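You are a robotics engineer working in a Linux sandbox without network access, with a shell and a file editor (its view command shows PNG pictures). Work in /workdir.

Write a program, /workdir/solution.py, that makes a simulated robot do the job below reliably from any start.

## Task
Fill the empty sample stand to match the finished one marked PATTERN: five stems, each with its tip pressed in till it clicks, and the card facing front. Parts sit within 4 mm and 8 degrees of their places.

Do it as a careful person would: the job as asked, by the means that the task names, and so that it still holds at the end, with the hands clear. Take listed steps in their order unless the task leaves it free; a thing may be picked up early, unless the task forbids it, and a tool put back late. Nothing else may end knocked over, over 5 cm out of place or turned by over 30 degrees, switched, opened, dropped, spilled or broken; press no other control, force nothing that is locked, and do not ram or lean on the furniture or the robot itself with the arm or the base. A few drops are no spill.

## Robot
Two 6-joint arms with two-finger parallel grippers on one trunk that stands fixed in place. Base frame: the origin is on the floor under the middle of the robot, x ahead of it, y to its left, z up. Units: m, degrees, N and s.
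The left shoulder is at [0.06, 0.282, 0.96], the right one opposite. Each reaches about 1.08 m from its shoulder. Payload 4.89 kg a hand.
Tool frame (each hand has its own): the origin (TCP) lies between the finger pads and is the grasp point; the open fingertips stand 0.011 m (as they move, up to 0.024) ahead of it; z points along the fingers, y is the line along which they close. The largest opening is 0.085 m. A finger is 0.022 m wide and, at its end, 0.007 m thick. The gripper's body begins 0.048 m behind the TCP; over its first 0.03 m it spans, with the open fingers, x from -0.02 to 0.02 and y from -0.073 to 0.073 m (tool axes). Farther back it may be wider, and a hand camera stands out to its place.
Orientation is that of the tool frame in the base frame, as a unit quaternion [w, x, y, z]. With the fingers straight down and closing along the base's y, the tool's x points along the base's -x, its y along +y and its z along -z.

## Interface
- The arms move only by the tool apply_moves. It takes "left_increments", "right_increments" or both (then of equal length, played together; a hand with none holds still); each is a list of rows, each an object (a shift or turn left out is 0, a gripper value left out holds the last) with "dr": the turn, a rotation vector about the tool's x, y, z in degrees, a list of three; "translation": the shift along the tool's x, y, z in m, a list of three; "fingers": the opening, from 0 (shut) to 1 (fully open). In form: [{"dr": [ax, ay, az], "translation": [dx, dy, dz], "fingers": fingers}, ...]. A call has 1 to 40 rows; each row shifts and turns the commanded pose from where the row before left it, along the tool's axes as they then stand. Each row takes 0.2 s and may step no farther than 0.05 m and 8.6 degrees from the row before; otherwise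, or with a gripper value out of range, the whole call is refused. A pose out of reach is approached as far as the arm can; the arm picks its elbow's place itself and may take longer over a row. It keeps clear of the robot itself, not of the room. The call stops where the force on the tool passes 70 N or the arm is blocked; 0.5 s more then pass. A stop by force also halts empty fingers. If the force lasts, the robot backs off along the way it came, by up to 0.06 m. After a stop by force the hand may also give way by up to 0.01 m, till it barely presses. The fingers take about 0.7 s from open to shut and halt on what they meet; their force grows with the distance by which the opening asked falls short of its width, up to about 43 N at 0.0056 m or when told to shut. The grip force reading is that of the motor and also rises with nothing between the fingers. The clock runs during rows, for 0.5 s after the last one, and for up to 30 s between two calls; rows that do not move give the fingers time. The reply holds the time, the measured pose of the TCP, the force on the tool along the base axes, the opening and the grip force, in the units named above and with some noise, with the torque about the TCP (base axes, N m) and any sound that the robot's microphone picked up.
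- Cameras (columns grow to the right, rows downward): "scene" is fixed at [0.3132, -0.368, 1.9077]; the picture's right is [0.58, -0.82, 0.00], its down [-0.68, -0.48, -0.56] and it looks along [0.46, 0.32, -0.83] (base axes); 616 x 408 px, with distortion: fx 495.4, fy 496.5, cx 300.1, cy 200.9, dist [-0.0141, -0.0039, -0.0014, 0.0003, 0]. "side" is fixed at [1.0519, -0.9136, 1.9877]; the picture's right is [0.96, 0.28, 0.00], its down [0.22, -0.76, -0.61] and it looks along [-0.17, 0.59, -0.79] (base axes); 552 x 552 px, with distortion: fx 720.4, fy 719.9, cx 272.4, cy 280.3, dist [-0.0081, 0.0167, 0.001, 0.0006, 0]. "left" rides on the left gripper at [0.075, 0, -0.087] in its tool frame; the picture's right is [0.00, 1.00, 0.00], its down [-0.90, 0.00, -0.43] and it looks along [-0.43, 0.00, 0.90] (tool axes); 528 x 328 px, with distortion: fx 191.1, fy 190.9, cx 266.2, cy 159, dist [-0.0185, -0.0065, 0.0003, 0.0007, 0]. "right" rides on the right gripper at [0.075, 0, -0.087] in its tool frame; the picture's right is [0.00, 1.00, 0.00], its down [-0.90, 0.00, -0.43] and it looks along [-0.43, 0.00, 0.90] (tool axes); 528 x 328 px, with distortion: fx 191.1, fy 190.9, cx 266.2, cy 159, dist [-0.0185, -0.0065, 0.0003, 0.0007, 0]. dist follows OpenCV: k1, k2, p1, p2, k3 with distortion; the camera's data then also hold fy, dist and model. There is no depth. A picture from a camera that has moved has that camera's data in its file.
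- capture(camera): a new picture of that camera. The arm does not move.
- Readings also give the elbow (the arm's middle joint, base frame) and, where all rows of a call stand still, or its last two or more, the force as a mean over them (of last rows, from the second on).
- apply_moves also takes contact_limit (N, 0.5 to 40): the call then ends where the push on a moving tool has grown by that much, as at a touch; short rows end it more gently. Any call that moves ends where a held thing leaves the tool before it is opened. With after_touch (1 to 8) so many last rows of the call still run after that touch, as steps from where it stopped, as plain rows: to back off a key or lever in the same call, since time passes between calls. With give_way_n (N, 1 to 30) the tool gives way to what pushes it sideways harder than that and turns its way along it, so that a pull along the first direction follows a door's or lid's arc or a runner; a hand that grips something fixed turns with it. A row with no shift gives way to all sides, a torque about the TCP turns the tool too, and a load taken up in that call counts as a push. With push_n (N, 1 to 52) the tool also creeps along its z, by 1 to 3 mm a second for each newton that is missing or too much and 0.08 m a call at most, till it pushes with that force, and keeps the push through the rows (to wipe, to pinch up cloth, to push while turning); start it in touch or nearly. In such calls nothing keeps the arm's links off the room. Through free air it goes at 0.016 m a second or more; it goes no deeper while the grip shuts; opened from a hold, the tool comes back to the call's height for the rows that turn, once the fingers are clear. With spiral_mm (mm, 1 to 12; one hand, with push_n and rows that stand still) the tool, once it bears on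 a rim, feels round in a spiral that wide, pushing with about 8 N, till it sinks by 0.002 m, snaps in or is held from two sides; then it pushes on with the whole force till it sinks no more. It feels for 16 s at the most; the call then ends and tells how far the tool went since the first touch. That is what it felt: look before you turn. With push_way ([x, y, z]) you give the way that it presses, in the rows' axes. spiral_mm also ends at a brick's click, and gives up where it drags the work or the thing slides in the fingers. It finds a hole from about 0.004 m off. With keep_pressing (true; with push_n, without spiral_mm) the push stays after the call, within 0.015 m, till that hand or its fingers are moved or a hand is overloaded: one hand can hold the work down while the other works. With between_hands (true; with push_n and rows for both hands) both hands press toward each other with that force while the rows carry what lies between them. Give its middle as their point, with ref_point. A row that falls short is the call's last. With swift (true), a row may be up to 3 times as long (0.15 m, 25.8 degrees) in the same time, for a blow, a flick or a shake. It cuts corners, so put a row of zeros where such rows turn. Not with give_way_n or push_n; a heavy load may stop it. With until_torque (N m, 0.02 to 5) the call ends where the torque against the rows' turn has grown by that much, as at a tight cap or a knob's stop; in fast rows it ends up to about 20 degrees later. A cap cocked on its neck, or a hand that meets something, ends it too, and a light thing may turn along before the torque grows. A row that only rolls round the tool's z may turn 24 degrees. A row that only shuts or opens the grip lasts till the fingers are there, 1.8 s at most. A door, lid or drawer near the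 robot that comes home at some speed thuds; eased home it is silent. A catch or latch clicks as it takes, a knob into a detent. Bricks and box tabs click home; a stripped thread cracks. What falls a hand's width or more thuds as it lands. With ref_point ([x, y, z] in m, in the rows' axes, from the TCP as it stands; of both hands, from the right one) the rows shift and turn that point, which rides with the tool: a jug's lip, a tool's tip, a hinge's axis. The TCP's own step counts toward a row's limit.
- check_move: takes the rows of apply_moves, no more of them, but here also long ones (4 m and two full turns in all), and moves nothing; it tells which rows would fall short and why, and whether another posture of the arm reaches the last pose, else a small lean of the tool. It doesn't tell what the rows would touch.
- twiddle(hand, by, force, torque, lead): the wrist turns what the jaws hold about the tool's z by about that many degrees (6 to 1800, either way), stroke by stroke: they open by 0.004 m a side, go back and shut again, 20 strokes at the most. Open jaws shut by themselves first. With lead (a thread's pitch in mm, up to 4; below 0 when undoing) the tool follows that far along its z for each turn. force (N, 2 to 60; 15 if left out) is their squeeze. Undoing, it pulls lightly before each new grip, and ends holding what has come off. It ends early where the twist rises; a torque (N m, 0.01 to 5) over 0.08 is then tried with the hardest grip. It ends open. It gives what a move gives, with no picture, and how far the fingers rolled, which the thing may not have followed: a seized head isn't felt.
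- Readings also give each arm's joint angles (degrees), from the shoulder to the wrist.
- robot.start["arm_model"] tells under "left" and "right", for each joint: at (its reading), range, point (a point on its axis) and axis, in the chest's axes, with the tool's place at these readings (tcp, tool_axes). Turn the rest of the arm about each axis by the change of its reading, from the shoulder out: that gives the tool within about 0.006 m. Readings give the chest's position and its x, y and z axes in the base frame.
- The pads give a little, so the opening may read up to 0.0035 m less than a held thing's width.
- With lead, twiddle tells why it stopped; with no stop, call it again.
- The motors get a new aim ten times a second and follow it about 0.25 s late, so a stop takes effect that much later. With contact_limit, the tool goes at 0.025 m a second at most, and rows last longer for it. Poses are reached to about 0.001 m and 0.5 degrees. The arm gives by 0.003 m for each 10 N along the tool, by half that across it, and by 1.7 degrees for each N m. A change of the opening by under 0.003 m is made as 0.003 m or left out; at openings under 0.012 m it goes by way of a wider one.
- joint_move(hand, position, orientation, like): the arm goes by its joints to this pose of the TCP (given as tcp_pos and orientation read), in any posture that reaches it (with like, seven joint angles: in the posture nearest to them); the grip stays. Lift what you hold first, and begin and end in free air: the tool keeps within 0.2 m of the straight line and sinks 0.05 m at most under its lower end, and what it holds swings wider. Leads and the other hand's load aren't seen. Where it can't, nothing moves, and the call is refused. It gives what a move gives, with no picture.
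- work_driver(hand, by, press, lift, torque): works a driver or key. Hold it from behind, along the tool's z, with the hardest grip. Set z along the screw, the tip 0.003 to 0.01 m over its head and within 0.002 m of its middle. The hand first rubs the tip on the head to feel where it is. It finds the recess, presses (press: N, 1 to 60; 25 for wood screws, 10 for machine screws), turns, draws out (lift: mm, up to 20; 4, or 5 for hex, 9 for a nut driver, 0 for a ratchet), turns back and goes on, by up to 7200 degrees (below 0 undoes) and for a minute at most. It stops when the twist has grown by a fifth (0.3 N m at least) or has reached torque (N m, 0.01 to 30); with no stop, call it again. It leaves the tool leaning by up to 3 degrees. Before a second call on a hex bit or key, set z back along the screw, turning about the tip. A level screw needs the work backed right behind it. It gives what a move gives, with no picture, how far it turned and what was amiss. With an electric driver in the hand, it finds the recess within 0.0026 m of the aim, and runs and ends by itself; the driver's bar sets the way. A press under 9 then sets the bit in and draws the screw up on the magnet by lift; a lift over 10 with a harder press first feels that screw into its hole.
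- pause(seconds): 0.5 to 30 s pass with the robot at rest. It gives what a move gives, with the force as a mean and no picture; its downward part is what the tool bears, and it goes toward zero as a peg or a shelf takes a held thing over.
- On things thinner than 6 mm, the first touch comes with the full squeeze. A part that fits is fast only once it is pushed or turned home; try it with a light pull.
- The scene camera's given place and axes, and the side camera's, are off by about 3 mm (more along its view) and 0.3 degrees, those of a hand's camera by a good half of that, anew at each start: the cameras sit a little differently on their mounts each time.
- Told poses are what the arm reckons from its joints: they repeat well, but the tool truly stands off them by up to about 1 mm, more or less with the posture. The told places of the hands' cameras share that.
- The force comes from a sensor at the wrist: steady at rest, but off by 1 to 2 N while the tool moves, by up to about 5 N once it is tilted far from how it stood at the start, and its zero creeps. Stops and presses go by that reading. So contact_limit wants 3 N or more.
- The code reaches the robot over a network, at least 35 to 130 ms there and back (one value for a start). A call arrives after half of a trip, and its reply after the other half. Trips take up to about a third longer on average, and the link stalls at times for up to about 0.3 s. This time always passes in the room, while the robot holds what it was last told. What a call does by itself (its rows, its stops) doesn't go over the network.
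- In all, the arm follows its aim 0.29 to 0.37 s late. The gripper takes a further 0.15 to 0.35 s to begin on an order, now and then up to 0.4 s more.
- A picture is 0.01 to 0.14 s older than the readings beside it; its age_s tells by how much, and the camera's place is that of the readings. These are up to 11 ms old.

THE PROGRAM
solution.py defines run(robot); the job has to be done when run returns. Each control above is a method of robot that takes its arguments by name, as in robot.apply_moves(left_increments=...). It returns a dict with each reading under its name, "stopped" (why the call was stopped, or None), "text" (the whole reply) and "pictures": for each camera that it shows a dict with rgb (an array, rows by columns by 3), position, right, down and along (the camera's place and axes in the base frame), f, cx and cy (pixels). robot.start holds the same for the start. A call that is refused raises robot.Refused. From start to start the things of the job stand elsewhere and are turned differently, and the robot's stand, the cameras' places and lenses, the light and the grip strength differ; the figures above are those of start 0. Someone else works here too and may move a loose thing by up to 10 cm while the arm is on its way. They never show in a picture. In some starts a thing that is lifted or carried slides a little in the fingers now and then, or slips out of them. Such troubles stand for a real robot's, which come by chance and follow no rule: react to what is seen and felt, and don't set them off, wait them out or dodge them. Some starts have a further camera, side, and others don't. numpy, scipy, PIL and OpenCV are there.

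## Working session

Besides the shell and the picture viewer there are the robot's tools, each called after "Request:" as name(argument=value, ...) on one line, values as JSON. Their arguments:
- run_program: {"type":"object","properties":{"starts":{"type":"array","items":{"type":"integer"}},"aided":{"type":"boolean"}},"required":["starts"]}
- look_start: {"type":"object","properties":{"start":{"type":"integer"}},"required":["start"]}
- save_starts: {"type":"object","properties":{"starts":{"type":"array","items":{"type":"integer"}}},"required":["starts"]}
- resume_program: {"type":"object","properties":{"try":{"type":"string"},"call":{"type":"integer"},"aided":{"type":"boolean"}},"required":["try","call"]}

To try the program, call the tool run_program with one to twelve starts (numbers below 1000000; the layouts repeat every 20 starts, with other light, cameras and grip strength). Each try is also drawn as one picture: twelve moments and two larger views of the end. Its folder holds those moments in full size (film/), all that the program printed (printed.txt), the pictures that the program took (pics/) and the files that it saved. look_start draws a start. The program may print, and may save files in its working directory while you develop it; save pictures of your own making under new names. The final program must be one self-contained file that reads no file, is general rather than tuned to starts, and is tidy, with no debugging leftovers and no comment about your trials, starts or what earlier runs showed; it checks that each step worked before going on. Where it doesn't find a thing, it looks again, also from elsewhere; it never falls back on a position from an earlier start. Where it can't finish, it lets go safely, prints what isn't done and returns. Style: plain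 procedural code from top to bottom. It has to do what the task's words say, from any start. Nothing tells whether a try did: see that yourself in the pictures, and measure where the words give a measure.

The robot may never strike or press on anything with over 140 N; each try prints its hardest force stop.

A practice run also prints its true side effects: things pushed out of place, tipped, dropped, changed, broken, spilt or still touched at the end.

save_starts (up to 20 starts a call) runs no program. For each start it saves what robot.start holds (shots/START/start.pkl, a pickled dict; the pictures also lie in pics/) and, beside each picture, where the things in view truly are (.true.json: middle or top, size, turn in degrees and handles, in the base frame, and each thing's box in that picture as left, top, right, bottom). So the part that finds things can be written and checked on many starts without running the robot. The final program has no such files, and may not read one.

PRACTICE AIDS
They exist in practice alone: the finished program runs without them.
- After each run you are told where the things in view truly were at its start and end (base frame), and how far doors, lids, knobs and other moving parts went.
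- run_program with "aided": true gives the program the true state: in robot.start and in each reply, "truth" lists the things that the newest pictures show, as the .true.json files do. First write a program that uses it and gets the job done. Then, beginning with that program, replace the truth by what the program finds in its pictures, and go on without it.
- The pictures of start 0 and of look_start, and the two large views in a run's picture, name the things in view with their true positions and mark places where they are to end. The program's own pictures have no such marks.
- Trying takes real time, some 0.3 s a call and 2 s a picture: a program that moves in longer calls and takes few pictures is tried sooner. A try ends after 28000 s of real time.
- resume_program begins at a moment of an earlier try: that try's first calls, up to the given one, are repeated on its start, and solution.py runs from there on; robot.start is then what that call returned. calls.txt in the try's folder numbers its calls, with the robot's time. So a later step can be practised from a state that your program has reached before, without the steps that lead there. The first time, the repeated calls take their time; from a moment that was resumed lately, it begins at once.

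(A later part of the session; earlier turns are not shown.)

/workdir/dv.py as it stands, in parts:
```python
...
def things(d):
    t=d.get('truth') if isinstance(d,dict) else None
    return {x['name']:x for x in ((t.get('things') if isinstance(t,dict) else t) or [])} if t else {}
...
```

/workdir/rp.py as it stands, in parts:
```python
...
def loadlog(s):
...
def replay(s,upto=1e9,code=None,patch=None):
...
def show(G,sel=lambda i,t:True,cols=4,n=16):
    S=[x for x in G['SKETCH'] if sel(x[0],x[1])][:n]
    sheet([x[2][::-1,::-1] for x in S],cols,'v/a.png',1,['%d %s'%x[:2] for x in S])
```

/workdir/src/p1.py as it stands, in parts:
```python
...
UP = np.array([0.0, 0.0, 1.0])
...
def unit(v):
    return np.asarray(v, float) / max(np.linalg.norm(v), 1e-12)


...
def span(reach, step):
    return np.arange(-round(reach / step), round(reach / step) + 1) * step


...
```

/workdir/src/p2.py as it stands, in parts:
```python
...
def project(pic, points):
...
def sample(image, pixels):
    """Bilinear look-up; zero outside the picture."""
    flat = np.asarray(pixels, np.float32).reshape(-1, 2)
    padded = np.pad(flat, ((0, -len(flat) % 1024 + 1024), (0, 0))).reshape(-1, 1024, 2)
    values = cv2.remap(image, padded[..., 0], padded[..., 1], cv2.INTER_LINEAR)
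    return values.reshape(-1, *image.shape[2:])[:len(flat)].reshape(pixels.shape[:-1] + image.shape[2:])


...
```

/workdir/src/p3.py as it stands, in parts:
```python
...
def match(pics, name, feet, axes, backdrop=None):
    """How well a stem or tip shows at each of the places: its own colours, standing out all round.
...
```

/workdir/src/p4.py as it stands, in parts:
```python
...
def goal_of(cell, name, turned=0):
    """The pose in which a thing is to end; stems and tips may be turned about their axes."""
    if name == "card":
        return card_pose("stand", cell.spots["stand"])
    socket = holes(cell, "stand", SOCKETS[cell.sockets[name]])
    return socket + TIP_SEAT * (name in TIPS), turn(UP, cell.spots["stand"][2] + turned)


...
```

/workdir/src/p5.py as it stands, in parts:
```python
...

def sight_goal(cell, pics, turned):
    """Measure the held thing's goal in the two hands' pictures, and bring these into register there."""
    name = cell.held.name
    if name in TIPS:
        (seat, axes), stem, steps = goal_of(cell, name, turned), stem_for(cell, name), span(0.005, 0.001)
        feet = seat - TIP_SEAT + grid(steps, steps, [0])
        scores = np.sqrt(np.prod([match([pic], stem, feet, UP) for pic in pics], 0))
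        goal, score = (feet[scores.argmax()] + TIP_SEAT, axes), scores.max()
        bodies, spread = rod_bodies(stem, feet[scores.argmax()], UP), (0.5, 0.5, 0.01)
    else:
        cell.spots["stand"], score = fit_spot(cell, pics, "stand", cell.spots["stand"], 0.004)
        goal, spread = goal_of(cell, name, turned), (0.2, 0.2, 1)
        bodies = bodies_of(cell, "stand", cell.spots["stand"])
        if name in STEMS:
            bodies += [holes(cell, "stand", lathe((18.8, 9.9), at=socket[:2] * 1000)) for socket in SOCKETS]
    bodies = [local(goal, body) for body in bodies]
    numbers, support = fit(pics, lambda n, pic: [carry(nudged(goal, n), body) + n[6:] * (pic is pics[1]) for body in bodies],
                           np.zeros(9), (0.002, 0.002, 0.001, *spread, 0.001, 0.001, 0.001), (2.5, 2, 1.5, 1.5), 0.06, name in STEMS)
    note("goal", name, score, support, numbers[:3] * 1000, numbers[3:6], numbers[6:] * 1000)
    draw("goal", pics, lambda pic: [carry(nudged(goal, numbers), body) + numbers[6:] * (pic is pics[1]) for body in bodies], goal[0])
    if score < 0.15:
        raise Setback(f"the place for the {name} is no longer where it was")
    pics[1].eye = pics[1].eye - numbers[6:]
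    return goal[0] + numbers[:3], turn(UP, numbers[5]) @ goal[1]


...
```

Request:
run_program(starts=[122,123,126,129], aided=true)

```text
start 122: the program ran to its end; ended at 423 s after 278 calls; force stops 0; side effects: head mascara is still touched; picture: runs/019_start122/film.png
truly, at the start (base frame, m): empty sample stand middle [0.699, -0.033, 0.765], turned -85.0 degrees; header card middle [0.706, -0.28, 0.808], turned -90.0 degrees; pink sample stem middle [0.553, 0.172, 0.784], turned -88.0 degrees; white sample stem middle [0.548, 0.311, 0.784], turned -88.0 degrees; blue sample stem middle [0.554, 0.126, 0.784], turned -88.0 degrees; gold sample stem middle [0.549, 0.264, 0.784], turned -88.0 degrees; green sample stem middle [0.551, 0.218, 0.784], turned -88.0 degrees; mascara brush middle [0.517, -0.076, 0.754], turned -149.0 degrees; silicone tip middle [0.631, -0.364, 0.773], turned -90.0 degrees; large flocked tip middle [0.631, -0.322, 0.774], turned -90.0 degrees; steel ball tip middle [0.631, -0.28, 0.771], turned -90.0 degrees; lip brush middle [0.686, -0.463, 0.754], turned -78.0 degrees; stem board middle [0.551, 0.218, 0.756], turned -88.0 degrees; pattern stand middle [0.69, 0.247, 0.803], turned -90.0 degrees; tip board middle [0.666, -0.28, 0.765], turned -90.0 degrees; right press trigger middle [0.798, 0.073, 0.785], slid to -0.0 (shut 0.0, open 0.003)
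truly, at the end (base frame, m): empty sample stand middle [0.7, -0.033, 0.765], turned -85.0 degrees; header card middle [0.706, -0.28, 0.808], turned -90.0 degrees; pink sample stem middle [0.679, 0.05, 0.785], turned -131.0 degrees; white sample stem middle [0.682, 0.008, 0.785], turned -98.0 degrees; blue sample stem middle [0.686, -0.033, 0.785], turned -72.0 degrees; gold sample stem middle [0.69, -0.076, 0.785], turned -98.0 degrees; green sample stem middle [0.693, -0.117, 0.785], turned -98.0 degrees; mascara brush middle [0.682, 0.053, 0.84], turned -152.0 degrees; silicone tip middle [0.631, -0.364, 0.773], turned -90.0 degrees; large flocked tip middle [0.631, -0.322, 0.774], turned -90.0 degrees; steel ball tip middle [0.631, -0.28, 0.771], turned -90.0 degrees; lip brush middle [0.686, -0.463, 0.754], turned -78.0 degrees; right press trigger middle [0.798, 0.073, 0.785], slid to -0.0 (shut 0.0, open 0.003); pattern stand middle [0.69, 0.247, 0.803], turned -90.0 degrees; staking pin middle [0.835, 0.139, 0.796], slid to -0.0 (shut 0.0, open 0.006); staking pin middle [0.835, 0.005, 0.796], slid to -0.0 (shut 0.0, open 0.006)
truly, parts that move: right press trigger slides from 0 (shut) to 3 (open) mm: -0 at the start, -0 to -0 on the way, -0 at the end; staking pin slides from 0 (shut) to 6 (open) mm: -0 at the start, -0 to -0 on the way, -0 at the end
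Setback: the mascara brush would not go in

start 123: the program ran to its end; ended at 568 s after 320 calls; force stops 0; side effects: head ball is still touched; picture: runs/019_start123/film.png
truly, at the start (base frame, m): empty sample stand middle [0.78, 0.044, 0.765], turned -89.0 degrees; header card middle [0.803, -0.208, 0.808], turned -86.0 degrees; pink sample stem middle [0.675, 0.247, 0.784], turned -93.0 degrees; white sample stem middle [0.682, 0.385, 0.784], turned -93.0 degrees; blue sample stem middle [0.672, 0.201, 0.784], turned -93.0 degrees; gold sample stem middle [0.679, 0.339, 0.784], turned -93.0 degrees; green sample stem middle [0.677, 0.293, 0.784], turned -93.0 degrees; mascara brush middle [0.673, -0.395, 0.754], turned -170.0 degrees; silicone tip middle [0.598, -0.371, 0.756], turned -123.0 degrees; large flocked tip middle [0.732, -0.255, 0.774], turned -86.0 degrees; steel ball tip middle [0.729, -0.213, 0.771], turned -86.0 degrees; lip brush middle [0.688, 0.146, 0.754], turned -85.0 degrees; stem board middle [0.677, 0.293, 0.756], turned -93.0 degrees; tip board middle [0.764, -0.211, 0.765], turned -86.0 degrees; pattern stand middle [0.795, 0.33, 0.803], turned -98.0 degrees; finished wand middle [0.947, -0.181, 0.763], turned 88.0 degrees
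truly, at the end (base frame, m): empty sample stand middle [0.781, 0.044, 0.765], turned -89.0 degrees; header card middle [0.804, -0.208, 0.808], turned -86.0 degrees; pink sample stem middle [0.766, 0.128, 0.785], turned -138.0 degrees; white sample stem middle [0.767, 0.086, 0.785], turned -107.0 degrees; blue sample stem middle [0.767, 0.043, 0.785], turned -107.0 degrees; gold sample stem middle [0.768, 0.002, 0.785], turned -108.0 degrees; green sample stem middle [0.768, -0.04, 0.785], turned -108.0 degrees; mascara brush middle [0.766, 0.128, 0.824], turned -157.0 degrees; silicone tip middle [0.598, -0.371, 0.756], turned -123.0 degrees; large flocked tip middle [0.767, 0.043, 0.822], turned -41.0 degrees; steel ball tip middle [0.753, -0.012, 0.864], turned -40.0 degrees; lip brush middle [0.688, 0.146, 0.754], turned -85.0 degrees; right press trigger middle [0.898, 0.123, 0.785], slid to -0.0 (shut 0.0, open 0.003); staking pin middle [0.935, 0.055, 0.796], slid to -0.0 (shut 0.0, open 0.006); tip board middle [0.764, -0.211, 0.765], turned -86.0 degrees; staking pin middle [0.935, 0.189, 0.796], slid to -0.0 (shut 0.0, open 0.006)
truly, parts that move: right press trigger slides from 0 (shut) to 3 (open) mm: -0 at the start, -0 to -0 on the way, -0 at the end; staking pin slides from 0 (shut) to 6 (open) mm: -0 at the start, -0 to -0 on the way, -0 at the end
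Setback: the steel ball tip has turned too far in the fingers

start 126: the program ran to its end; ended at 164 s after 92 calls; force stops 0; side effects: stem white is still touched; picture: runs/019_start126/film.png
truly, at the start (base frame, m): empty sample stand middle [0.862, 0.038, 0.765], turned -97.0 degrees; header card middle [0.906, -0.23, 0.808], turned -90.0 degrees; pink sample stem middle [0.781, 0.249, 0.784], turned -90.0 degrees; white sample stem middle [0.781, 0.387, 0.784], turned -90.0 degrees; blue sample stem middle [0.781, 0.202, 0.784], turned -90.0 degrees; gold sample stem middle [0.781, 0.341, 0.784], turned -90.0 degrees; green sample stem middle [0.781, 0.295, 0.784], turned -90.0 degrees; mascara brush middle [0.749, -0.29, 0.754], turned -149.0 degrees; silicone tip middle [0.831, -0.314, 0.773], turned -90.0 degrees; large flocked tip middle [0.831, -0.272, 0.774], turned -90.0 degrees; steel ball tip middle [0.831, -0.23, 0.771], turned -90.0 degrees; lip brush middle [0.749, -0.139, 0.754], turned 114.0 degrees; stem board middle [0.781, 0.295, 0.756], turned -90.0 degrees; tip board middle [0.866, -0.23, 0.765], turned -90.0 degrees; pattern stand middle [0.895, 0.337, 0.803], turned -99.0 degrees
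truly, at the end (base frame, m): empty sample stand middle [0.862, 0.038, 0.765], turned -97.0 degrees; header card middle [0.906, -0.23, 0.808], turned -90.0 degrees; pink sample stem middle [0.858, 0.123, 0.785], turned -143.0 degrees; white sample stem middle [0.853, 0.081, 0.8], turned -111.0 degrees; blue sample stem middle [0.781, 0.202, 0.784], turned -90.0 degrees; gold sample stem middle [0.781, 0.34, 0.784], turned -90.0 degrees; green sample stem middle [0.781, 0.294, 0.784], turned -90.0 degrees; mascara brush middle [0.749, -0.29, 0.754], turned -149.0 degrees; silicone tip middle [0.831, -0.314, 0.773], turned -90.0 degrees; large flocked tip middle [0.831, -0.272, 0.774], turned -90.0 degrees; steel ball tip middle [0.831, -0.23, 0.771], turned -90.0 degrees; lip brush middle [0.749, -0.139, 0.754], turned 114.0 degrees; right press trigger middle [0.998, 0.123, 0.785], slid to -0.0 (shut 0.0, open 0.003); staking pin middle [1.035, 0.189, 0.796], slid to -0.0 (shut 0.0, open 0.006); stem board middle [0.781, 0.294, 0.756], turned -90.0 degrees; tip board middle [0.866, -0.23, 0.765], turned -90.0 degrees
truly, parts that move: right press trigger slides from 0 (shut) to 3 (open) mm: -0 at the start, -0 to -0 on the way, -0 at the end; staking pin slides from 0 (shut) to 6 (open) mm: -0 at the start, -0 to -0 on the way, -0 at the end
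Setback: the white stem would not go in

start 129: the program ran to its end; ended at 274 s after 186 calls; force stops 0; side effects: stem blue is still touched; picture: runs/019_start129/film.png
truly, at the start (base frame, m): empty sample stand middle [0.763, -0.012, 0.765], turned -83.0 degrees; header card middle [0.806, -0.28, 0.808], turned -90.0 degrees; pink sample stem middle [0.666, 0.195, 0.784], turned -79.0 degrees; white sample stem middle [0.639, 0.331, 0.784], turned -79.0 degrees; blue sample stem middle [0.675, 0.149, 0.784], turned -79.0 degrees; gold sample stem middle [0.648, 0.285, 0.784], turned -79.0 degrees; green sample stem middle [0.657, 0.24, 0.784], turned -79.0 degrees; mascara brush middle [0.655, 0.011, 0.754], turned 132.0 degrees; silicone tip middle [0.694, -0.44, 0.756], turned 35.0 degrees; large flocked tip middle [0.668, -0.385, 0.755], turned -144.0 degrees; steel ball tip middle [0.731, -0.28, 0.771], turned -90.0 degrees; lip brush middle [0.653, -0.317, 0.754], turned -146.0 degrees; stem board middle [0.657, 0.24, 0.756], turned -79.0 degrees; pattern stand middle [0.787, 0.283, 0.803], turned -95.0 degrees; tip board middle [0.766, -0.28, 0.765], turned -90.0 degrees; right press trigger middle [0.898, 0.073, 0.785], slid to -0.0 (shut 0.0, open 0.003)
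truly, at the end (base frame, m): empty sample stand middle [0.764, -0.012, 0.765], turned -83.0 degrees; header card middle [0.806, -0.28, 0.808], turned -90.0 degrees; pink sample stem middle [0.74, 0.07, 0.785], turned -117.0 degrees; white sample stem middle [0.745, 0.028, 0.785], turned -86.0 degrees; blue sample stem middle [0.751, -0.013, 0.8], turned -85.0 degrees; gold sample stem middle [0.648, 0.285, 0.784], turned -79.0 degrees; green sample stem middle [0.657, 0.24, 0.784], turned -79.0 degrees; mascara brush middle [0.655, 0.011, 0.754], turned 132.0 degrees; silicone tip middle [0.694, -0.44, 0.756], turned 35.0 degrees; large flocked tip middle [0.668, -0.385, 0.755], turned -144.0 degrees; steel ball tip middle [0.731, -0.28, 0.771], turned -90.0 degrees; lip brush middle [0.653, -0.317, 0.754], turned -146.0 degrees; right press trigger middle [0.898, 0.073, 0.785], slid to -0.0 (shut 0.0, open 0.003); tip board middle [0.766, -0.28, 0.765], turned -90.0 degrees; finished wand middle [0.947, -0.231, 0.763], turned 88.0 degrees; finished wand middle [0.947, -0.264, 0.763], turned 92.0 degrees
truly, parts that move: right press trigger slides from 0 (shut) to 3 (open) mm: -0 at the start, -0 to -0 on the way, -0 at the end; staking pin slides from 0 (shut) to 6 (open) mm: -0 at the start, -0 to -0 on the way, -0 at the end
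Setback: the blue stem would not go in
```

```bash
cd /workdir; for s in 122 123 126 129; do echo == $s; tail -n 4 runs/019_start$s/notes.txt | cut -c1-200; done; cut -c1-200 runs/019_start122/notes.txt | tail -n +13 | head -120
```

```text
== 122
276 press 19.7 -0.062 None
277 press 21.4 -0.106 None
278 SETBACK the mascara brush would not go in
278 END real 189.1 cpu 18.7 sim 423.2
== 123
320 held steel ball tip 0.599 8 0.244 [0.062 0.310 -0.389] [-0.218 0.085 -0.000] [10.6 0.189 -3.5]
320 error [2.9 4.2 10.1] 8.0
320 SETBACK the steel ball tip has turned too far in the fingers
320 END real 244.3 cpu 27.1 sim 568.2
== 126
90 error [0.276 -0.201 0.202] 0.939
91 lower True 9.6
92 SETBACK the white stem would not go in
92 END real 74.0 cpu 12.3 sim 163.6
== 129
184 error [0.043 -0.214 0.102] 0.693
185 lower True 10.1
186 SETBACK the blue stem would not go in
186 END real 135.5 cpu 21.5 sim 274.4
36 sight pink stem 0.648 0.755 [0.584 0.260 0.000] [0.584 0.260 0.000]
39 pick pink stem left False -0.241
40 width 0.006
45 goal pink stem 0.533 0.616 [0.603 -0.488 -1.0] [-0.081 0.302 -0.052] [0.922 1.5 0.694]
45 held pink stem 1.4 0 0.704 [0.213 0.267 -0.092] [1.0 -0.483 0.000] [-0.729 0.349 0.676]
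45 error [-0.292 1.3 -9.5] 1.0
48 goal pink stem 0.676 0.624 [0.928 -0.515 -1.1] [-0.170 0.611 -0.622] [0.712 1.8 0.844]
48 held pink stem 1.4 0 0.637 [0.527 -0.424 0.266] [0.438 -1.3 -0.000] [-0.075 0.012 0.995]
48 error [0.237 -0.198 0.152] 1.3
49 lower True -0.094
53 sight white stem 0.707 0.635 [1.4 0.146 0.000] [1.4 0.646 0.000]
56 pick white stem left False 0.559
57 width 0.006
62 goal white stem 0.540 0.623 [0.331 0.400 -0.822] [-0.180 0.244 -0.008] [1.2 1.2 -0.016]
62 held white stem 1.6 -4 0.664 [-0.139 0.179 0.174] [0.007 0.052 0.000] [-0.264 0.157 0.979]
62 error [-0.395 -0.046 -8.2] 4.1
65 goal white stem 0.588 0.632 [0.309 0.231 -0.770] [-0.199 0.545 -0.081] [1.4 0.961 -0.243]
65 held white stem 1.6 0 0.719 [0.361 -0.258 0.209] [0.454 1.6 0.000] [0.373 -0.179 -0.512]
65 error [0.460 0.026 -0.027] 1.9
68 goal white stem 0.585 0.605 [0.271 0.229 -0.580] [-0.136 0.183 -0.063] [1.3 1.3 -0.400]
68 held white stem 1.5 0 0.655 [-0.076 0.113 0.019] [-0.084 0.911 0.000] [0.063 0.110 -0.075]
68 error [-0.288 -0.438 -0.071] 0.625
71 goal white stem 0.568 0.605 [0.301 0.141 -0.543] [-0.054 0.083 0.009] [1.4 1.5 -0.497]
71 held white stem 1.5 -4 0.677 [0.219 -0.106 -0.086] [0.240 1.6 0.000] [-0.228 -0.061 0.102]
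71 error [-0.024 -0.167 0.136] 2.1
73 lower True 0.972
77 sight blue stem 0.681 0.620 [0.313 0.609 0.000] [0.313 0.109 0.000]
80 pick blue stem left False 0.159
81 width 0.006
86 goal blue stem 0.464 0.608 [0.739 0.099 -1.1] [-0.079 0.401 -0.044] [1.2 1.4 0.111]
86 held blue stem 1.4 0 0.637 [-0.428 -0.218 -0.037] [-0.118 0.033 -0.000] [0.318 -0.288 -0.209]
86 error [1.7 0.732 -10.0] 0.314
89 goal blue stem 0.521 0.526 [0.684 -0.272 -0.871] [0.002 0.277 0.059] [0.990 1.6 -0.349]
89 held blue stem 1.4 0 0.632 [0.122 0.146 -0.214] [-0.835 -1.1 0.000] [0.055 0.165 0.216]
89 error [0.029 0.634 1.4] 1.5
92 goal blue stem 0.556 0.564 [0.412 -0.310 -0.636] [-0.016 0.276 0.002] [1.3 1.4 -0.536]
92 held blue stem 1.4 0 0.713 [0.002 -0.093 0.035] [-0.217 -0.251 0.000] [-0.038 -0.090 -0.014]
92 error [-0.174 -0.423 -0.182] 0.487
95 goal blue stem 0.540 0.568 [0.338 -0.166 -0.553] [-0.106 0.223 -0.040] [1.3 1.3 -0.529]
95 held blue stem 1.4 0 0.740 [-0.075 0.040 0.107] [0.146 -0.181 0.000] [0.002 0.033 -0.134]
95 error [-0.421 0.083 -0.159] 0.326
97 lower True 9.9
100 goal blue stem 0.521 0.589 [0.583 -0.324 -0.855] [-0.050 0.210 0.004] [0.965 1.6 -0.340]
100 held blue stem 1.4 0 0.768 [0.247 -0.102 -0.234] [-0.104 -0.959 -0.000] [-0.069 -0.055 0.337]
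100 error [0.404 -0.284 -0.770] 0.815
103 goal blue stem 0.561 0.588 [0.435 -0.227 -0.590] [-0.084 0.176 -0.016] [0.734 1.2 -0.311]
103 held blue stem 1.4 0 0.695 [-0.058 0.112 0.093] [0.027 0.807 0.000] [0.008 0.112 -0.126]
103 error [0.297 -0.149 0.403] 0.779
104 lower True 0.808
108 sight gold stem 0.475 0.628 [0.700 0.075 0.000] [-0.808 0.551 0.000]
111 pick gold stem left False -0.141
112 width 0.006
117 goal gold stem 0.494 0.600 [0.563 -0.499 -0.768] [-0.011 0.297 0.051] [0.960 1.9 -0.464]
117 held gold stem 1.5 0 0.639 [-0.765 0.034 0.339] [-0.143 0.056 -0.000] [-2.0 -0.099 1.1]
117 error [-2.3 0.121 -9.7] 0.557
120 goal gold stem 0.484 0.561 [0.867 -0.560 -0.996] [-0.004 0.212 0.027] [0.901 1.7 -0.379]
120 held gold stem 1.6 0 0.720 [0.204 -0.013 -0.268] [-0.396 0.184 0.000] [0.009 0.029 0.340]
120 error [0.171 0.447 -0.108] 0.551
123 goal gold stem 0.468 0.568 [0.891 -0.833 -1.1] [0.038 0.105 0.391] [0.896 1.7 -0.169]
123 held gold stem 1.6 0 0.659 [0.030 -0.181 0.027] [-0.376 -0.540 0.000] [-0.064 -0.178 0.013]
123 error [-0.342 0.176 -0.289] 0.670
124 lower True 0.797
128 sight green stem 0.663 0.564 [1.1 0.720 0.000] [-0.408 0.716 0.000]
131 pick green stem left False 0.359
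132 width 0.006
137 goal green stem 0.420 0.591 [0.664 -0.486 -0.773] [-0.024 0.178 0.024] [0.670 1.4 -0.038]
137 held green stem 1.4 0 0.488 [-0.209 -0.100 0.358] [0.448 0.404 0.000] [-1.0 -0.131 1.6]
137 error [-0.453 -0.207 -8.3] 0.565
140 goal green stem 0.455 0.521 [0.760 -0.847 -0.902] [-0.006 0.139 -0.023] [1.0 1.7 0.242]
140 held green stem 1.5 0 0.611 [-0.275 0.139 -0.050] [0.199 0.939 -0.000] [0.258 0.093 -0.152]
140 error [0.493 0.349 0.228] 0.946
143 goal green stem 0.484 0.530 [0.578 -0.658 -0.568] [-0.042 0.033 0.004] [1.0 1.6 -0.229]
143 held green stem 1.6 0 0.615 [-0.175 0.150 0.116] [0.297 0.428 0.000] [0.080 0.120 -0.220]
143 error [0.562 -0.288 -0.150] 0.738
146 goal green stem 0.490 0.540 [0.776 -0.594 -0.819] [-0.035 0.288 0.036] [0.766 1.5 0.035]
146 held green stem 1.6 0 0.655 [-0.012 -0.244 -0.020] [-0.103 -0.437 -0.000] [-0.018 -0.241 0.039]
146 error [0.140 0.049 -0.175] 0.612
147 lower True 0.638
152 sight mascara brush 0.711 0.495 [-1.2 -0.338 3.3] [0.473 -3.4 0.000]
155 pick mascara brush right True -0.592
157 width 0.009
162 goal mascara brush 0.209 0.424 [0.729 -1.1 -1.1] [-0.032 0.075 0.000] [0.253 0.276 -0.246]
162 held mascara brush 1.1 -4 0.516 [-0.154 0.880 0.512] [0.485 -0.732 -0.000] [-1.8 0.692 -5.4]
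162 error [4.8 1.6 -13.6] 4.8
165 goal mascara brush 0.179 0.493 [0.476 -0.962 -0.768] [-0.198 0.384 -0.000] [0.676 0.395 0.434]
165 held mascara brush 1.2 0 0.458 [0.319 -0.978 -0.066] [-1.3 -0.667 -0.000] [0.454 -0.875 -0.283]
165 error [0.062 1.6 -0.208] 1.5
168 goal mascara brush 0.190 0.477 [0.381 -0.543 -0.736] [-0.049 0.234 -0.000] [0.376 0.203 0.086]
168 held mascara brush 1.2 -4 0.394 [0.451 -0.028 -0.123] [-0.571 -0.387 -0.000] [-0.963 -0.362 1.9]
168 error [-1.9 -1.1 1.1] 4.1
171 goal mascara brush 0.241 0.506 [1.1 0.087 0.327] [0.053 -0.103 -0.000] [-0.842 -0.039 -1.1]
171 held mascara brush 1.2 4 0.564 [-0.400 -0.491 -0.461] [-0.820 0.700 0.000] [0.432 -0.029 -1.8]
171 error [1.3 2.0 -0.278] 5.1
173 press -0.500 7.8 None
174 press -0.600 6.8 None
175 press -0.200 5.9 None
176 press -0.100 4.9 None
177 press -0.300 3.8 None
178 press -0.600 1.9 None
179 press -0.500 0.624 None
180 press -0.500 -0.176 None
181 press 1.0 -0.776 None
182 press 4.0 -1.0 None
183 press 1.5 -3.5 None
184 press 1.9 -4.3 None
187 goal mascara brush 0.177 0.506 [0.593 -1.4 -0.828] [0.304 -0.188 -0.000] [0.255 0.081 -0.134]
187 held mascara brush 1.3 -4 0.587 [-0.094 0.003 0.052] [0.033 0.011 -0.000] [-0.798 0.072 1.5]
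187 error [-0.855 -1.8 -0.195] 3.7
190 goal mascara brush 0.203 0.482 [0.636 -0.763 -0.453] [0.476 0.092 -0.000] [-0.160 -0.066 -0.102]
190 held mascara brush 1.2 0 0.583 [0.516 0.012 -0.099] [-0.259 -0.333 -0.000] [-0.221 -0.386 0.278]
190 error [-2.1 -1.8 0.490] 0.472
193 goal mascara brush 0.198 0.435 [0.534 -1.4 -0.916] [0.169 0.199 -0.000] [0.299 0.426 -0.009]
193 held mascara brush 1.2 4 0.490 [-0.188 -0.238 0.097] [-0.496 0.319 -0.000] [2.6 -0.007 -1.6]
193 error [3.8 4.0 -1.1] 4.3
196 goal mascara brush 0.182 0.496 [-0.529 -0.592 -0.852] [0.214 -0.185 -0.000] [0.330 0.047 0.333]
196 held mascara brush 1.2 -4 0.511 [-0.034 -0.158 -1.1] [-0.236 -0.141 -0.000] [-1.3 -0.126 0.881]
196 error [-1.7 -1.6 0.893] 3.8
198 press 0.200 9.1 None
199 press 0.400 8.0 None
200 press 0.100 7.2 None
```

```bash
cd /workdir && python3 -c "
from rp import *
G=replay(122,upto=200); show(G,lambda i,t:160<i<190,4,16)
L=loadlog(122); print([x for x in things(L[162][2]).values()][:2])"
```

```text
replay stops at 200
[{'name': 'empty sample stand', 'centre': [0.7, -0.033, 0.765], 'size': [0.22, 0.07, 0.031], 'yaw': -85.0, 'tilt': 0, 'foot_top_z': [0.75, 0.781]}, {'name': 'header card', 'centre': [0.706, -0.28, 0.808], 'size': [0.19, 0.002, 0.088], 'yaw': -90.0, 'tilt': 0, 'foot_top_z': [0.764, 0.852]}]
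```

View /workdir/v/a.png

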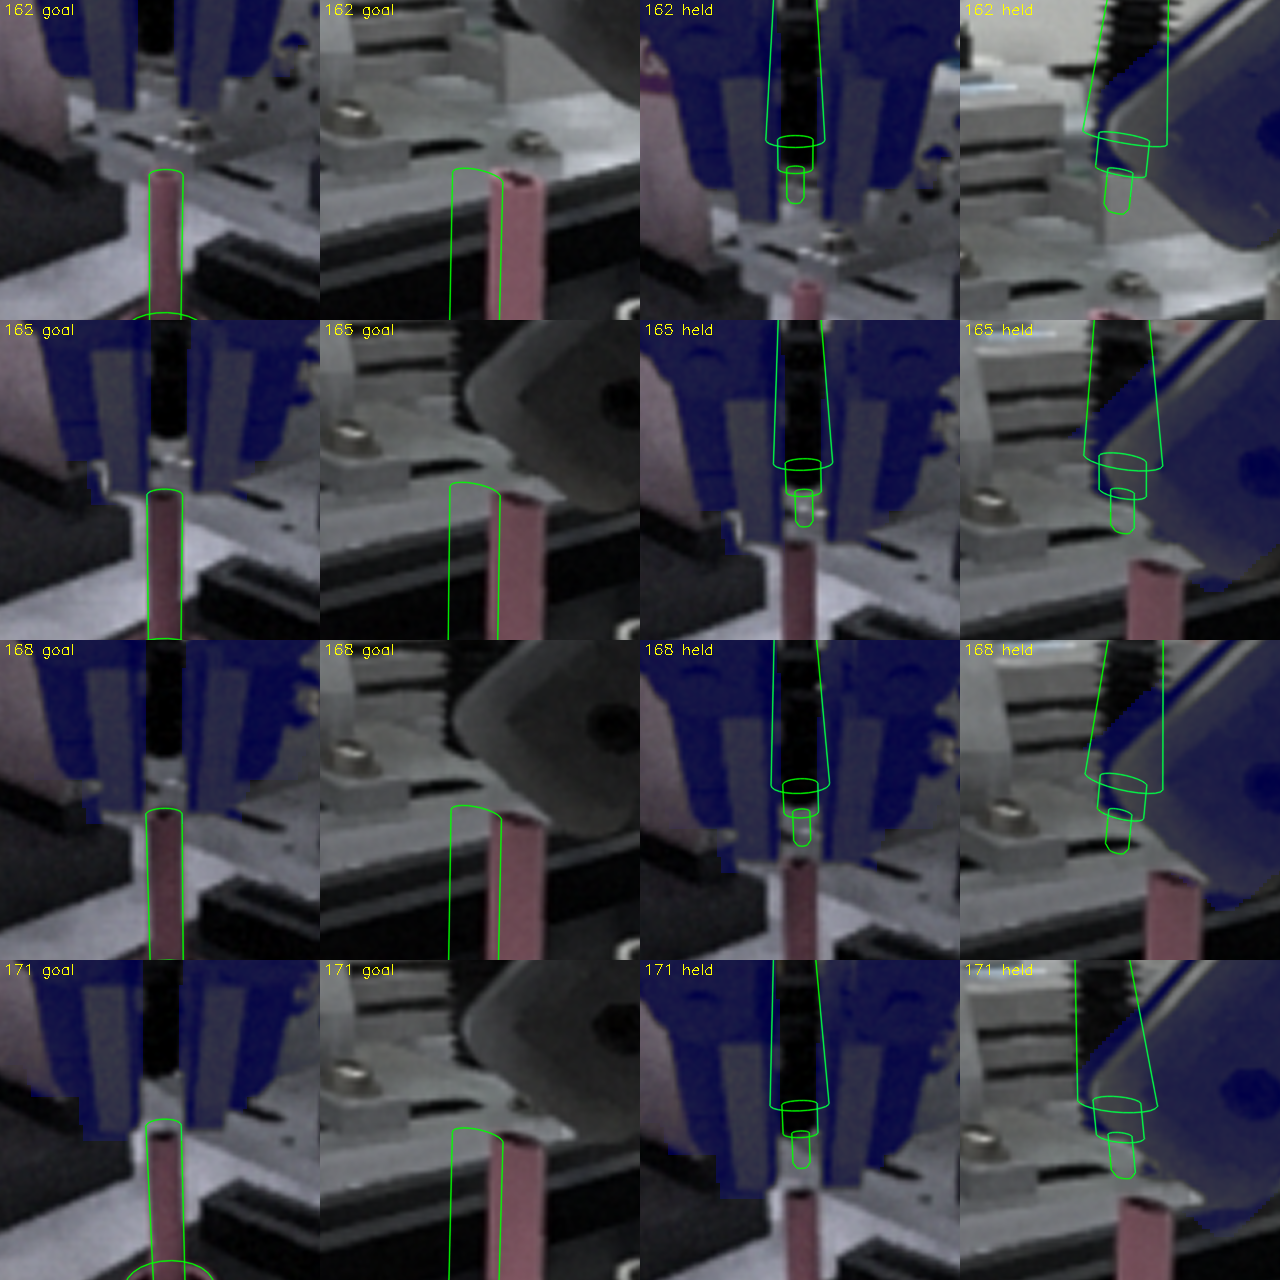

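```bash
cd /workdir && cat > t13.py <<'E'
from rp import *
K={}
def patch(G):
    f=G['sight_goal']
    def g(cell,pics,turned):
        if cell.held.name in G['TIPS']: K.update(cell=cell,pics=pics); raise Stop
        return f(cell,pics,turned)
    G['sight_goal']=g
G=replay(122,patch=patch); globals().update({k:v for k,v in G.items() if k not in('draw',)})
cell,pics=K['cell'],K['pics']; seat=goal_of(cell,'pink stem')[0]; print(cell.spots['stand'],seat,cell.lens_shift)
for p in pics:
    s=unit(np.cross(seat-p.eye,UP)); print(s,project(p,seat))
    print(match([p],'pink stem',seat+np.outer(span(0.009,0.001),s),UP).round(2))
    print(sample(p.image,project(p,seat+np.outer([0.01,0.03,0.04],UP))))
cv2.imwrite('v/b.png',np.vstack([cv2.resize(p.raw['rgb'],None,fx=2,fy=2)[::-1,::-1,::-1] for p in pics]))
E
python3 t13.py; grep -v "stem" runs/019_start123/notes.txt | tail -n +8 | cut -c1-150 | awk '!/press/ || /snap/ || $3>5' | tail -n 75
```

```text
[ 0.698 -0.032  4.57 ] [0.678 0.051 0.758] {'left': array([-0.003, -0.002,  0.   ]), 'right': array([-0.001,  0.002,  0.004])}
[ 0.751 -0.66   0.   ] [263.51  100.088]
[0.02 0.01 0.01 0.02 0.03 0.06 0.13 0.13 0.12 0.25 0.23 0.2  0.1  0.01 0.02 0.03 0.02 0.01 0.01]
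[[0.394 0.258 0.276]
 [0.486 0.32  0.354]
 [0.549 0.367 0.402]]
[-0.764 -0.645  0.   ] [126.447 -17.637]
[0.05 0.01 0.01 0.02 0.02 0.04 0.16 0.04 0.13 0.13 0.14 0.11 0.12 0.09 0.11 0.11 0.08 0.   0.  ]
[[0.    0.    0.   ]
 [1.415 0.966 1.185]
 [1.422 0.971 1.206]]
184 lower True 1.1
189 sight mascara brush 0.780 0.593 [1.4 -0.263 2.9] [1.7 -1.3 0.000]
192 pick mascara brush right True -1.5
194 width 0.010
199 goal mascara brush 0.390 0.754 [0.564 -0.559 -0.291] [0.345 0.099 0.000] [-0.357 0.798 0.575]
199 held mascara brush 1.5 4 0.477 [0.005 0.001 -0.777] [-0.603 -1.7 0.000] [1.7 -0.004 -2.6]
199 error [2.5 1.5 -8.6] 3.7
202 goal mascara brush 0.293 0.715 [0.892 -0.385 -0.451] [0.105 -0.144 0.000] [-0.512 0.441 0.320]
202 held mascara brush 1.6 -4 0.686 [-0.046 -0.122 -0.216] [-0.432 0.247 -0.000] [-1.4 -0.060 1.2]
202 error [-0.108 -0.642 -0.854] 3.6
205 goal mascara brush 0.374 0.694 [0.927 -0.303 0.153] [-0.153 -0.148 0.000] [-0.616 0.634 -0.225]
205 held mascara brush 1.6 0 0.696 [0.234 -0.201 0.406] [-0.250 -0.656 0.000] [-0.304 -0.298 -0.286]
205 error [-0.718 -0.144 0.284] 0.872
208 goal mascara brush 0.347 0.732 [1.1 -1.1 0.688] [0.015 0.004 0.000] [-0.975 0.676 -0.433]
208 held mascara brush 1.6 0 0.802 [-0.438 -0.792 -0.593] [-0.682 -0.223 -0.000] [-0.379 -0.266 -0.214]
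208 error [-0.010 0.963 0.606] 0.862
217 press 5.6 3.6 None
218 press 6.7 3.2 None
219 press 7.5 2.2 None
220 press 8.6 1.7 None
221 press 9.9 1.2 None
222 press 8.6 -1.7 snap
227 sight flocked tip 0.399 0.245 [-0.179 -0.592 0.000] [-1.7 -1.6 0.000]
230 pick flocked tip right False -0.069
231 width 0.011
236 goal flocked tip 0.481 0.589 [0.776 0.305 -0.552] [-0.087 -0.246 0.000] [-0.056 0.356 -0.346]
236 held flocked tip 0.745 0 0.528 [-0.325 0.810 -0.710] [1.2 0.978 -0.000] [-4.3 0.797 3.2]
236 error [-2.5 -5.3 -8.6] 1.7
239 goal flocked tip 0.371 0.587 [0.046 -0.607 -0.806] [-0.072 -0.170 0.000] [-0.141 0.069 -0.171]
239 held flocked tip 1.2 0 0.768 [-0.802 -0.019 -0.083] [-0.037 2.3 0.000] [0.481 0.558 -0.316]
239 error [1.0 0.203 -0.433] 2.4
242 goal flocked tip 0.371 0.582 [-0.202 -0.657 -0.798] [0.043 -0.019 0.000] [-0.029 0.249 -0.271]
242 held flocked tip 1.2 0 0.792 [-0.175 0.054 0.185] [0.049 0.492 0.000] [-0.065 0.150 -0.207]
242 error [0.390 -0.150 -0.224] 0.652
245 goal flocked tip 0.373 0.606 [0.288 -0.623 -0.329] [0.170 0.045 0.000] [-0.329 0.086 -0.532]
245 held flocked tip 1.1 0 0.691 [-0.153 -0.231 0.104] [-0.233 0.322 -0.000] [0.133 -0.062 -0.258]
245 error [0.109 0.045 0.516] 0.228
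251 press 5.8 5.0 None
252 press 6.7 4.2 None
253 press 7.6 3.8 None
254 press 8.8 3.2 None
255 press 10.0 2.7 None
256 press 7.5 0.108 snap
261 sight steel ball tip 0.445 0.716 [0.974 -1.2 0.000] [2.5 0.294 0.000]
264 pick steel ball tip right False -0.069
265 width 0.012
270 goal steel ball tip 0.384 0.521 [-0.297 -1.3 -0.739] [0.121 -0.050 -0.000] [-0.020 0.114 -0.193]
270 held steel ball tip 0.701 0 0.777 [0.322 -0.605 0.601] [-0.312 -0.391 -0.000] [-0.359 -0.653 0.810]
270 error [0.645 -0.838 -8.3] 0.240
273 goal steel ball tip 0.346 0.594 [-0.315 -0.207 -0.650] [0.029 0.044 0.000] [-0.104 0.151 -0.337]
273 held steel ball tip 0.717 0 0.340 [0.157 0.034 -0.635] [0.050 -0.128 0.000] [1.7 -0.094 8.5]
273 error [-3.0 -3.1 7.8] 0.323
276 goal steel ball tip 0.366 0.546 [1.1 0.331 -0.596] [0.068 0.121 0.000] [0.452 0.456 -0.115]
276 held steel ball tip 0.642 0 0.333 [0.376 0.557 -1.0] [-0.398 -0.114 -0.000] [1.0 0.104 6.9]
276 error [-2.7 -3.1 5.6] 0.219
279 goal steel ball tip 0.343 0.538 [-0.567 0.012 -0.464] [-0.089 0.015 0.000] [-0.075 0.137 -0.209]
279 held steel ball tip 0.614 0 0.355 [-0.494 -0.439 -0.016] [0.924 -0.023 -0.000] [2.1 0.040 6.1]
279 error [-1.5 -0.313 6.2] 0.701
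295 goal steel ball tip 0.404 0.565 [1.3 0.506 -0.380] [-0.176 0.075 -0.000] [0.173 0.473 -0.197]
295 held steel ball tip 0.661 12 0.306 [-0.203 0.036 -0.623] [0.431 -0.383 -0.000] [9.5 0.158 2.9]
295 error [4.3 2.5 9.0] 11.4
298 goal steel ball tip 0.317 0.503 [0.587 0.655 -0.161] [0.187 0.113 0.000] [0.005 0.319 -0.295]
298 held steel ball tip 0.664 12 0.312 [-0.056 0.775 -0.214] [0.533 -0.361 -0.000] [10.6 0.578 2.0]
298 error [4.1 3.4 9.6] 11.7
301 goal steel ball tip 0.227 0.578 [0.768 -0.187 -0.179] [-0.015 0.092 0.000] [-0.268 0.251 -0.331]
301 held steel ball tip 0.647 4 0.271 [0.073 0.373 0.134] [0.273 0.865 -0.000] [-3.2 0.206 -4.3]
301 error [1.9 2.0 -5.2] 4.3
304 goal steel ball tip 0.256 0.541 [0.561 0.722 -0.025] [0.039 0.052 0.000] [-0.106 0.425 -0.455]
304 held steel ball tip 0.677 8 0.413 [-0.038 0.067 -0.838] [0.602 1.1 -0.000] [10.9 0.069 -1.2]
304 error [3.6 3.5 10.0] 8.5
320 goal steel ball tip 0.280 0.588 [0.567 -0.062 0.674] [-0.166 -0.027 0.000] [-0.353 0.433 -0.955]
320 held steel ball tip 0.599 8 0.244 [0.062 0.310 -0.389] [-0.218 0.085 -0.000] [10.6 0.189 -3.5]
320 error [2.9 4.2 10.1] 8.0
320 SETBACK the steel ball tip has turned too far in the fingers
320 END real 244.3 cpu 27.1 sim 568.2
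```

View /workdir/v/b.png

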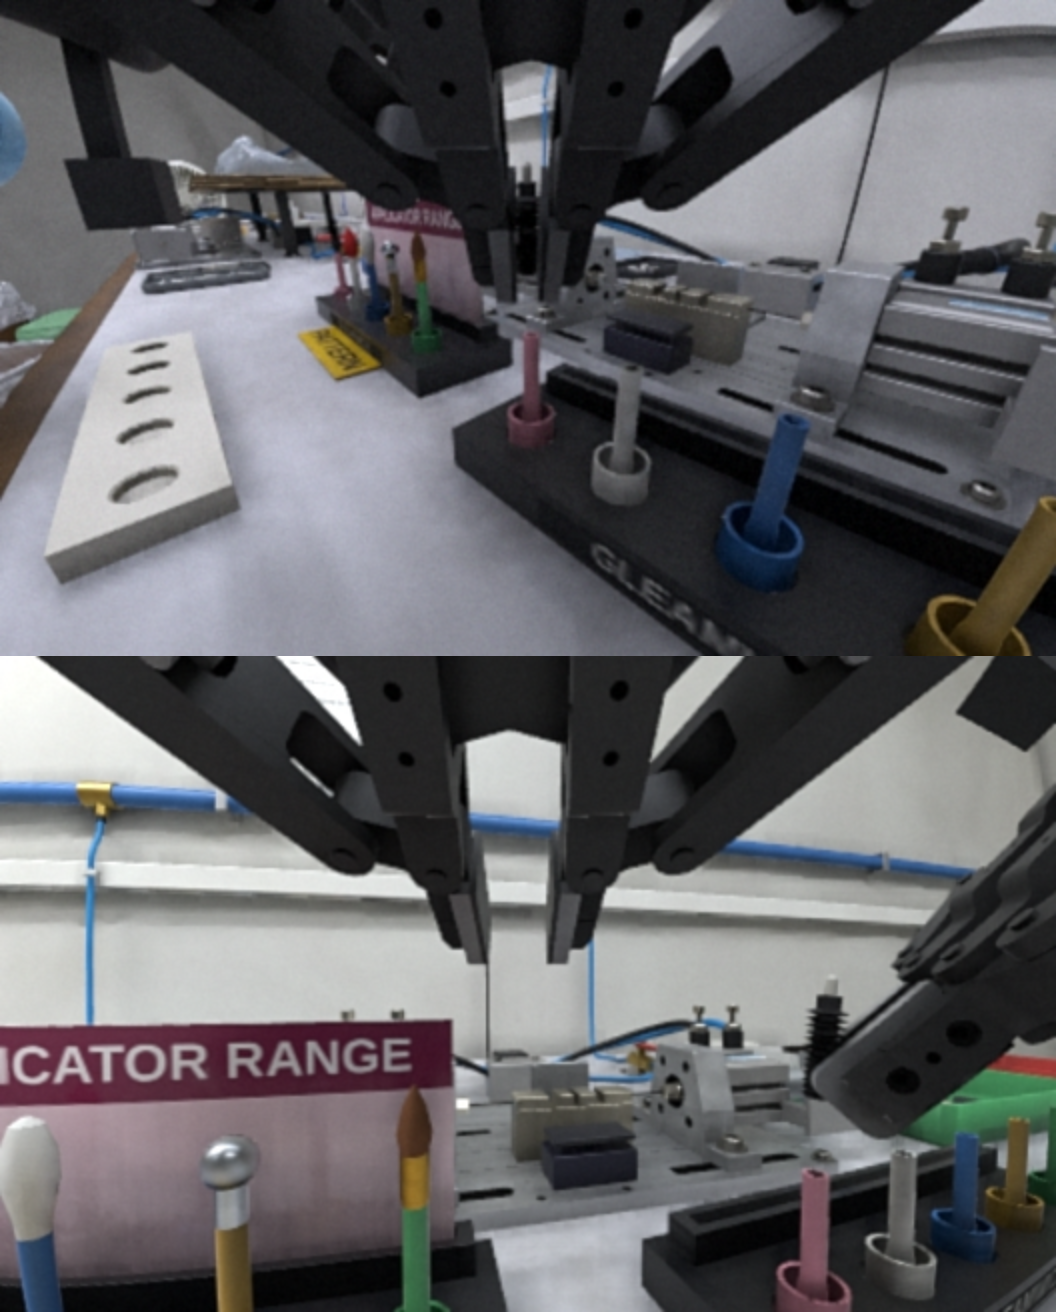

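```bash
cd /workdir && python3 -c "
from rp import *
G=replay(123,upto=280); show(G,lambda i,t:t=='held' and i in (199,208,236,245,270,273) or t=='goal' and i in(245,273),4,16)"
```

```text
replay stops at 280
```

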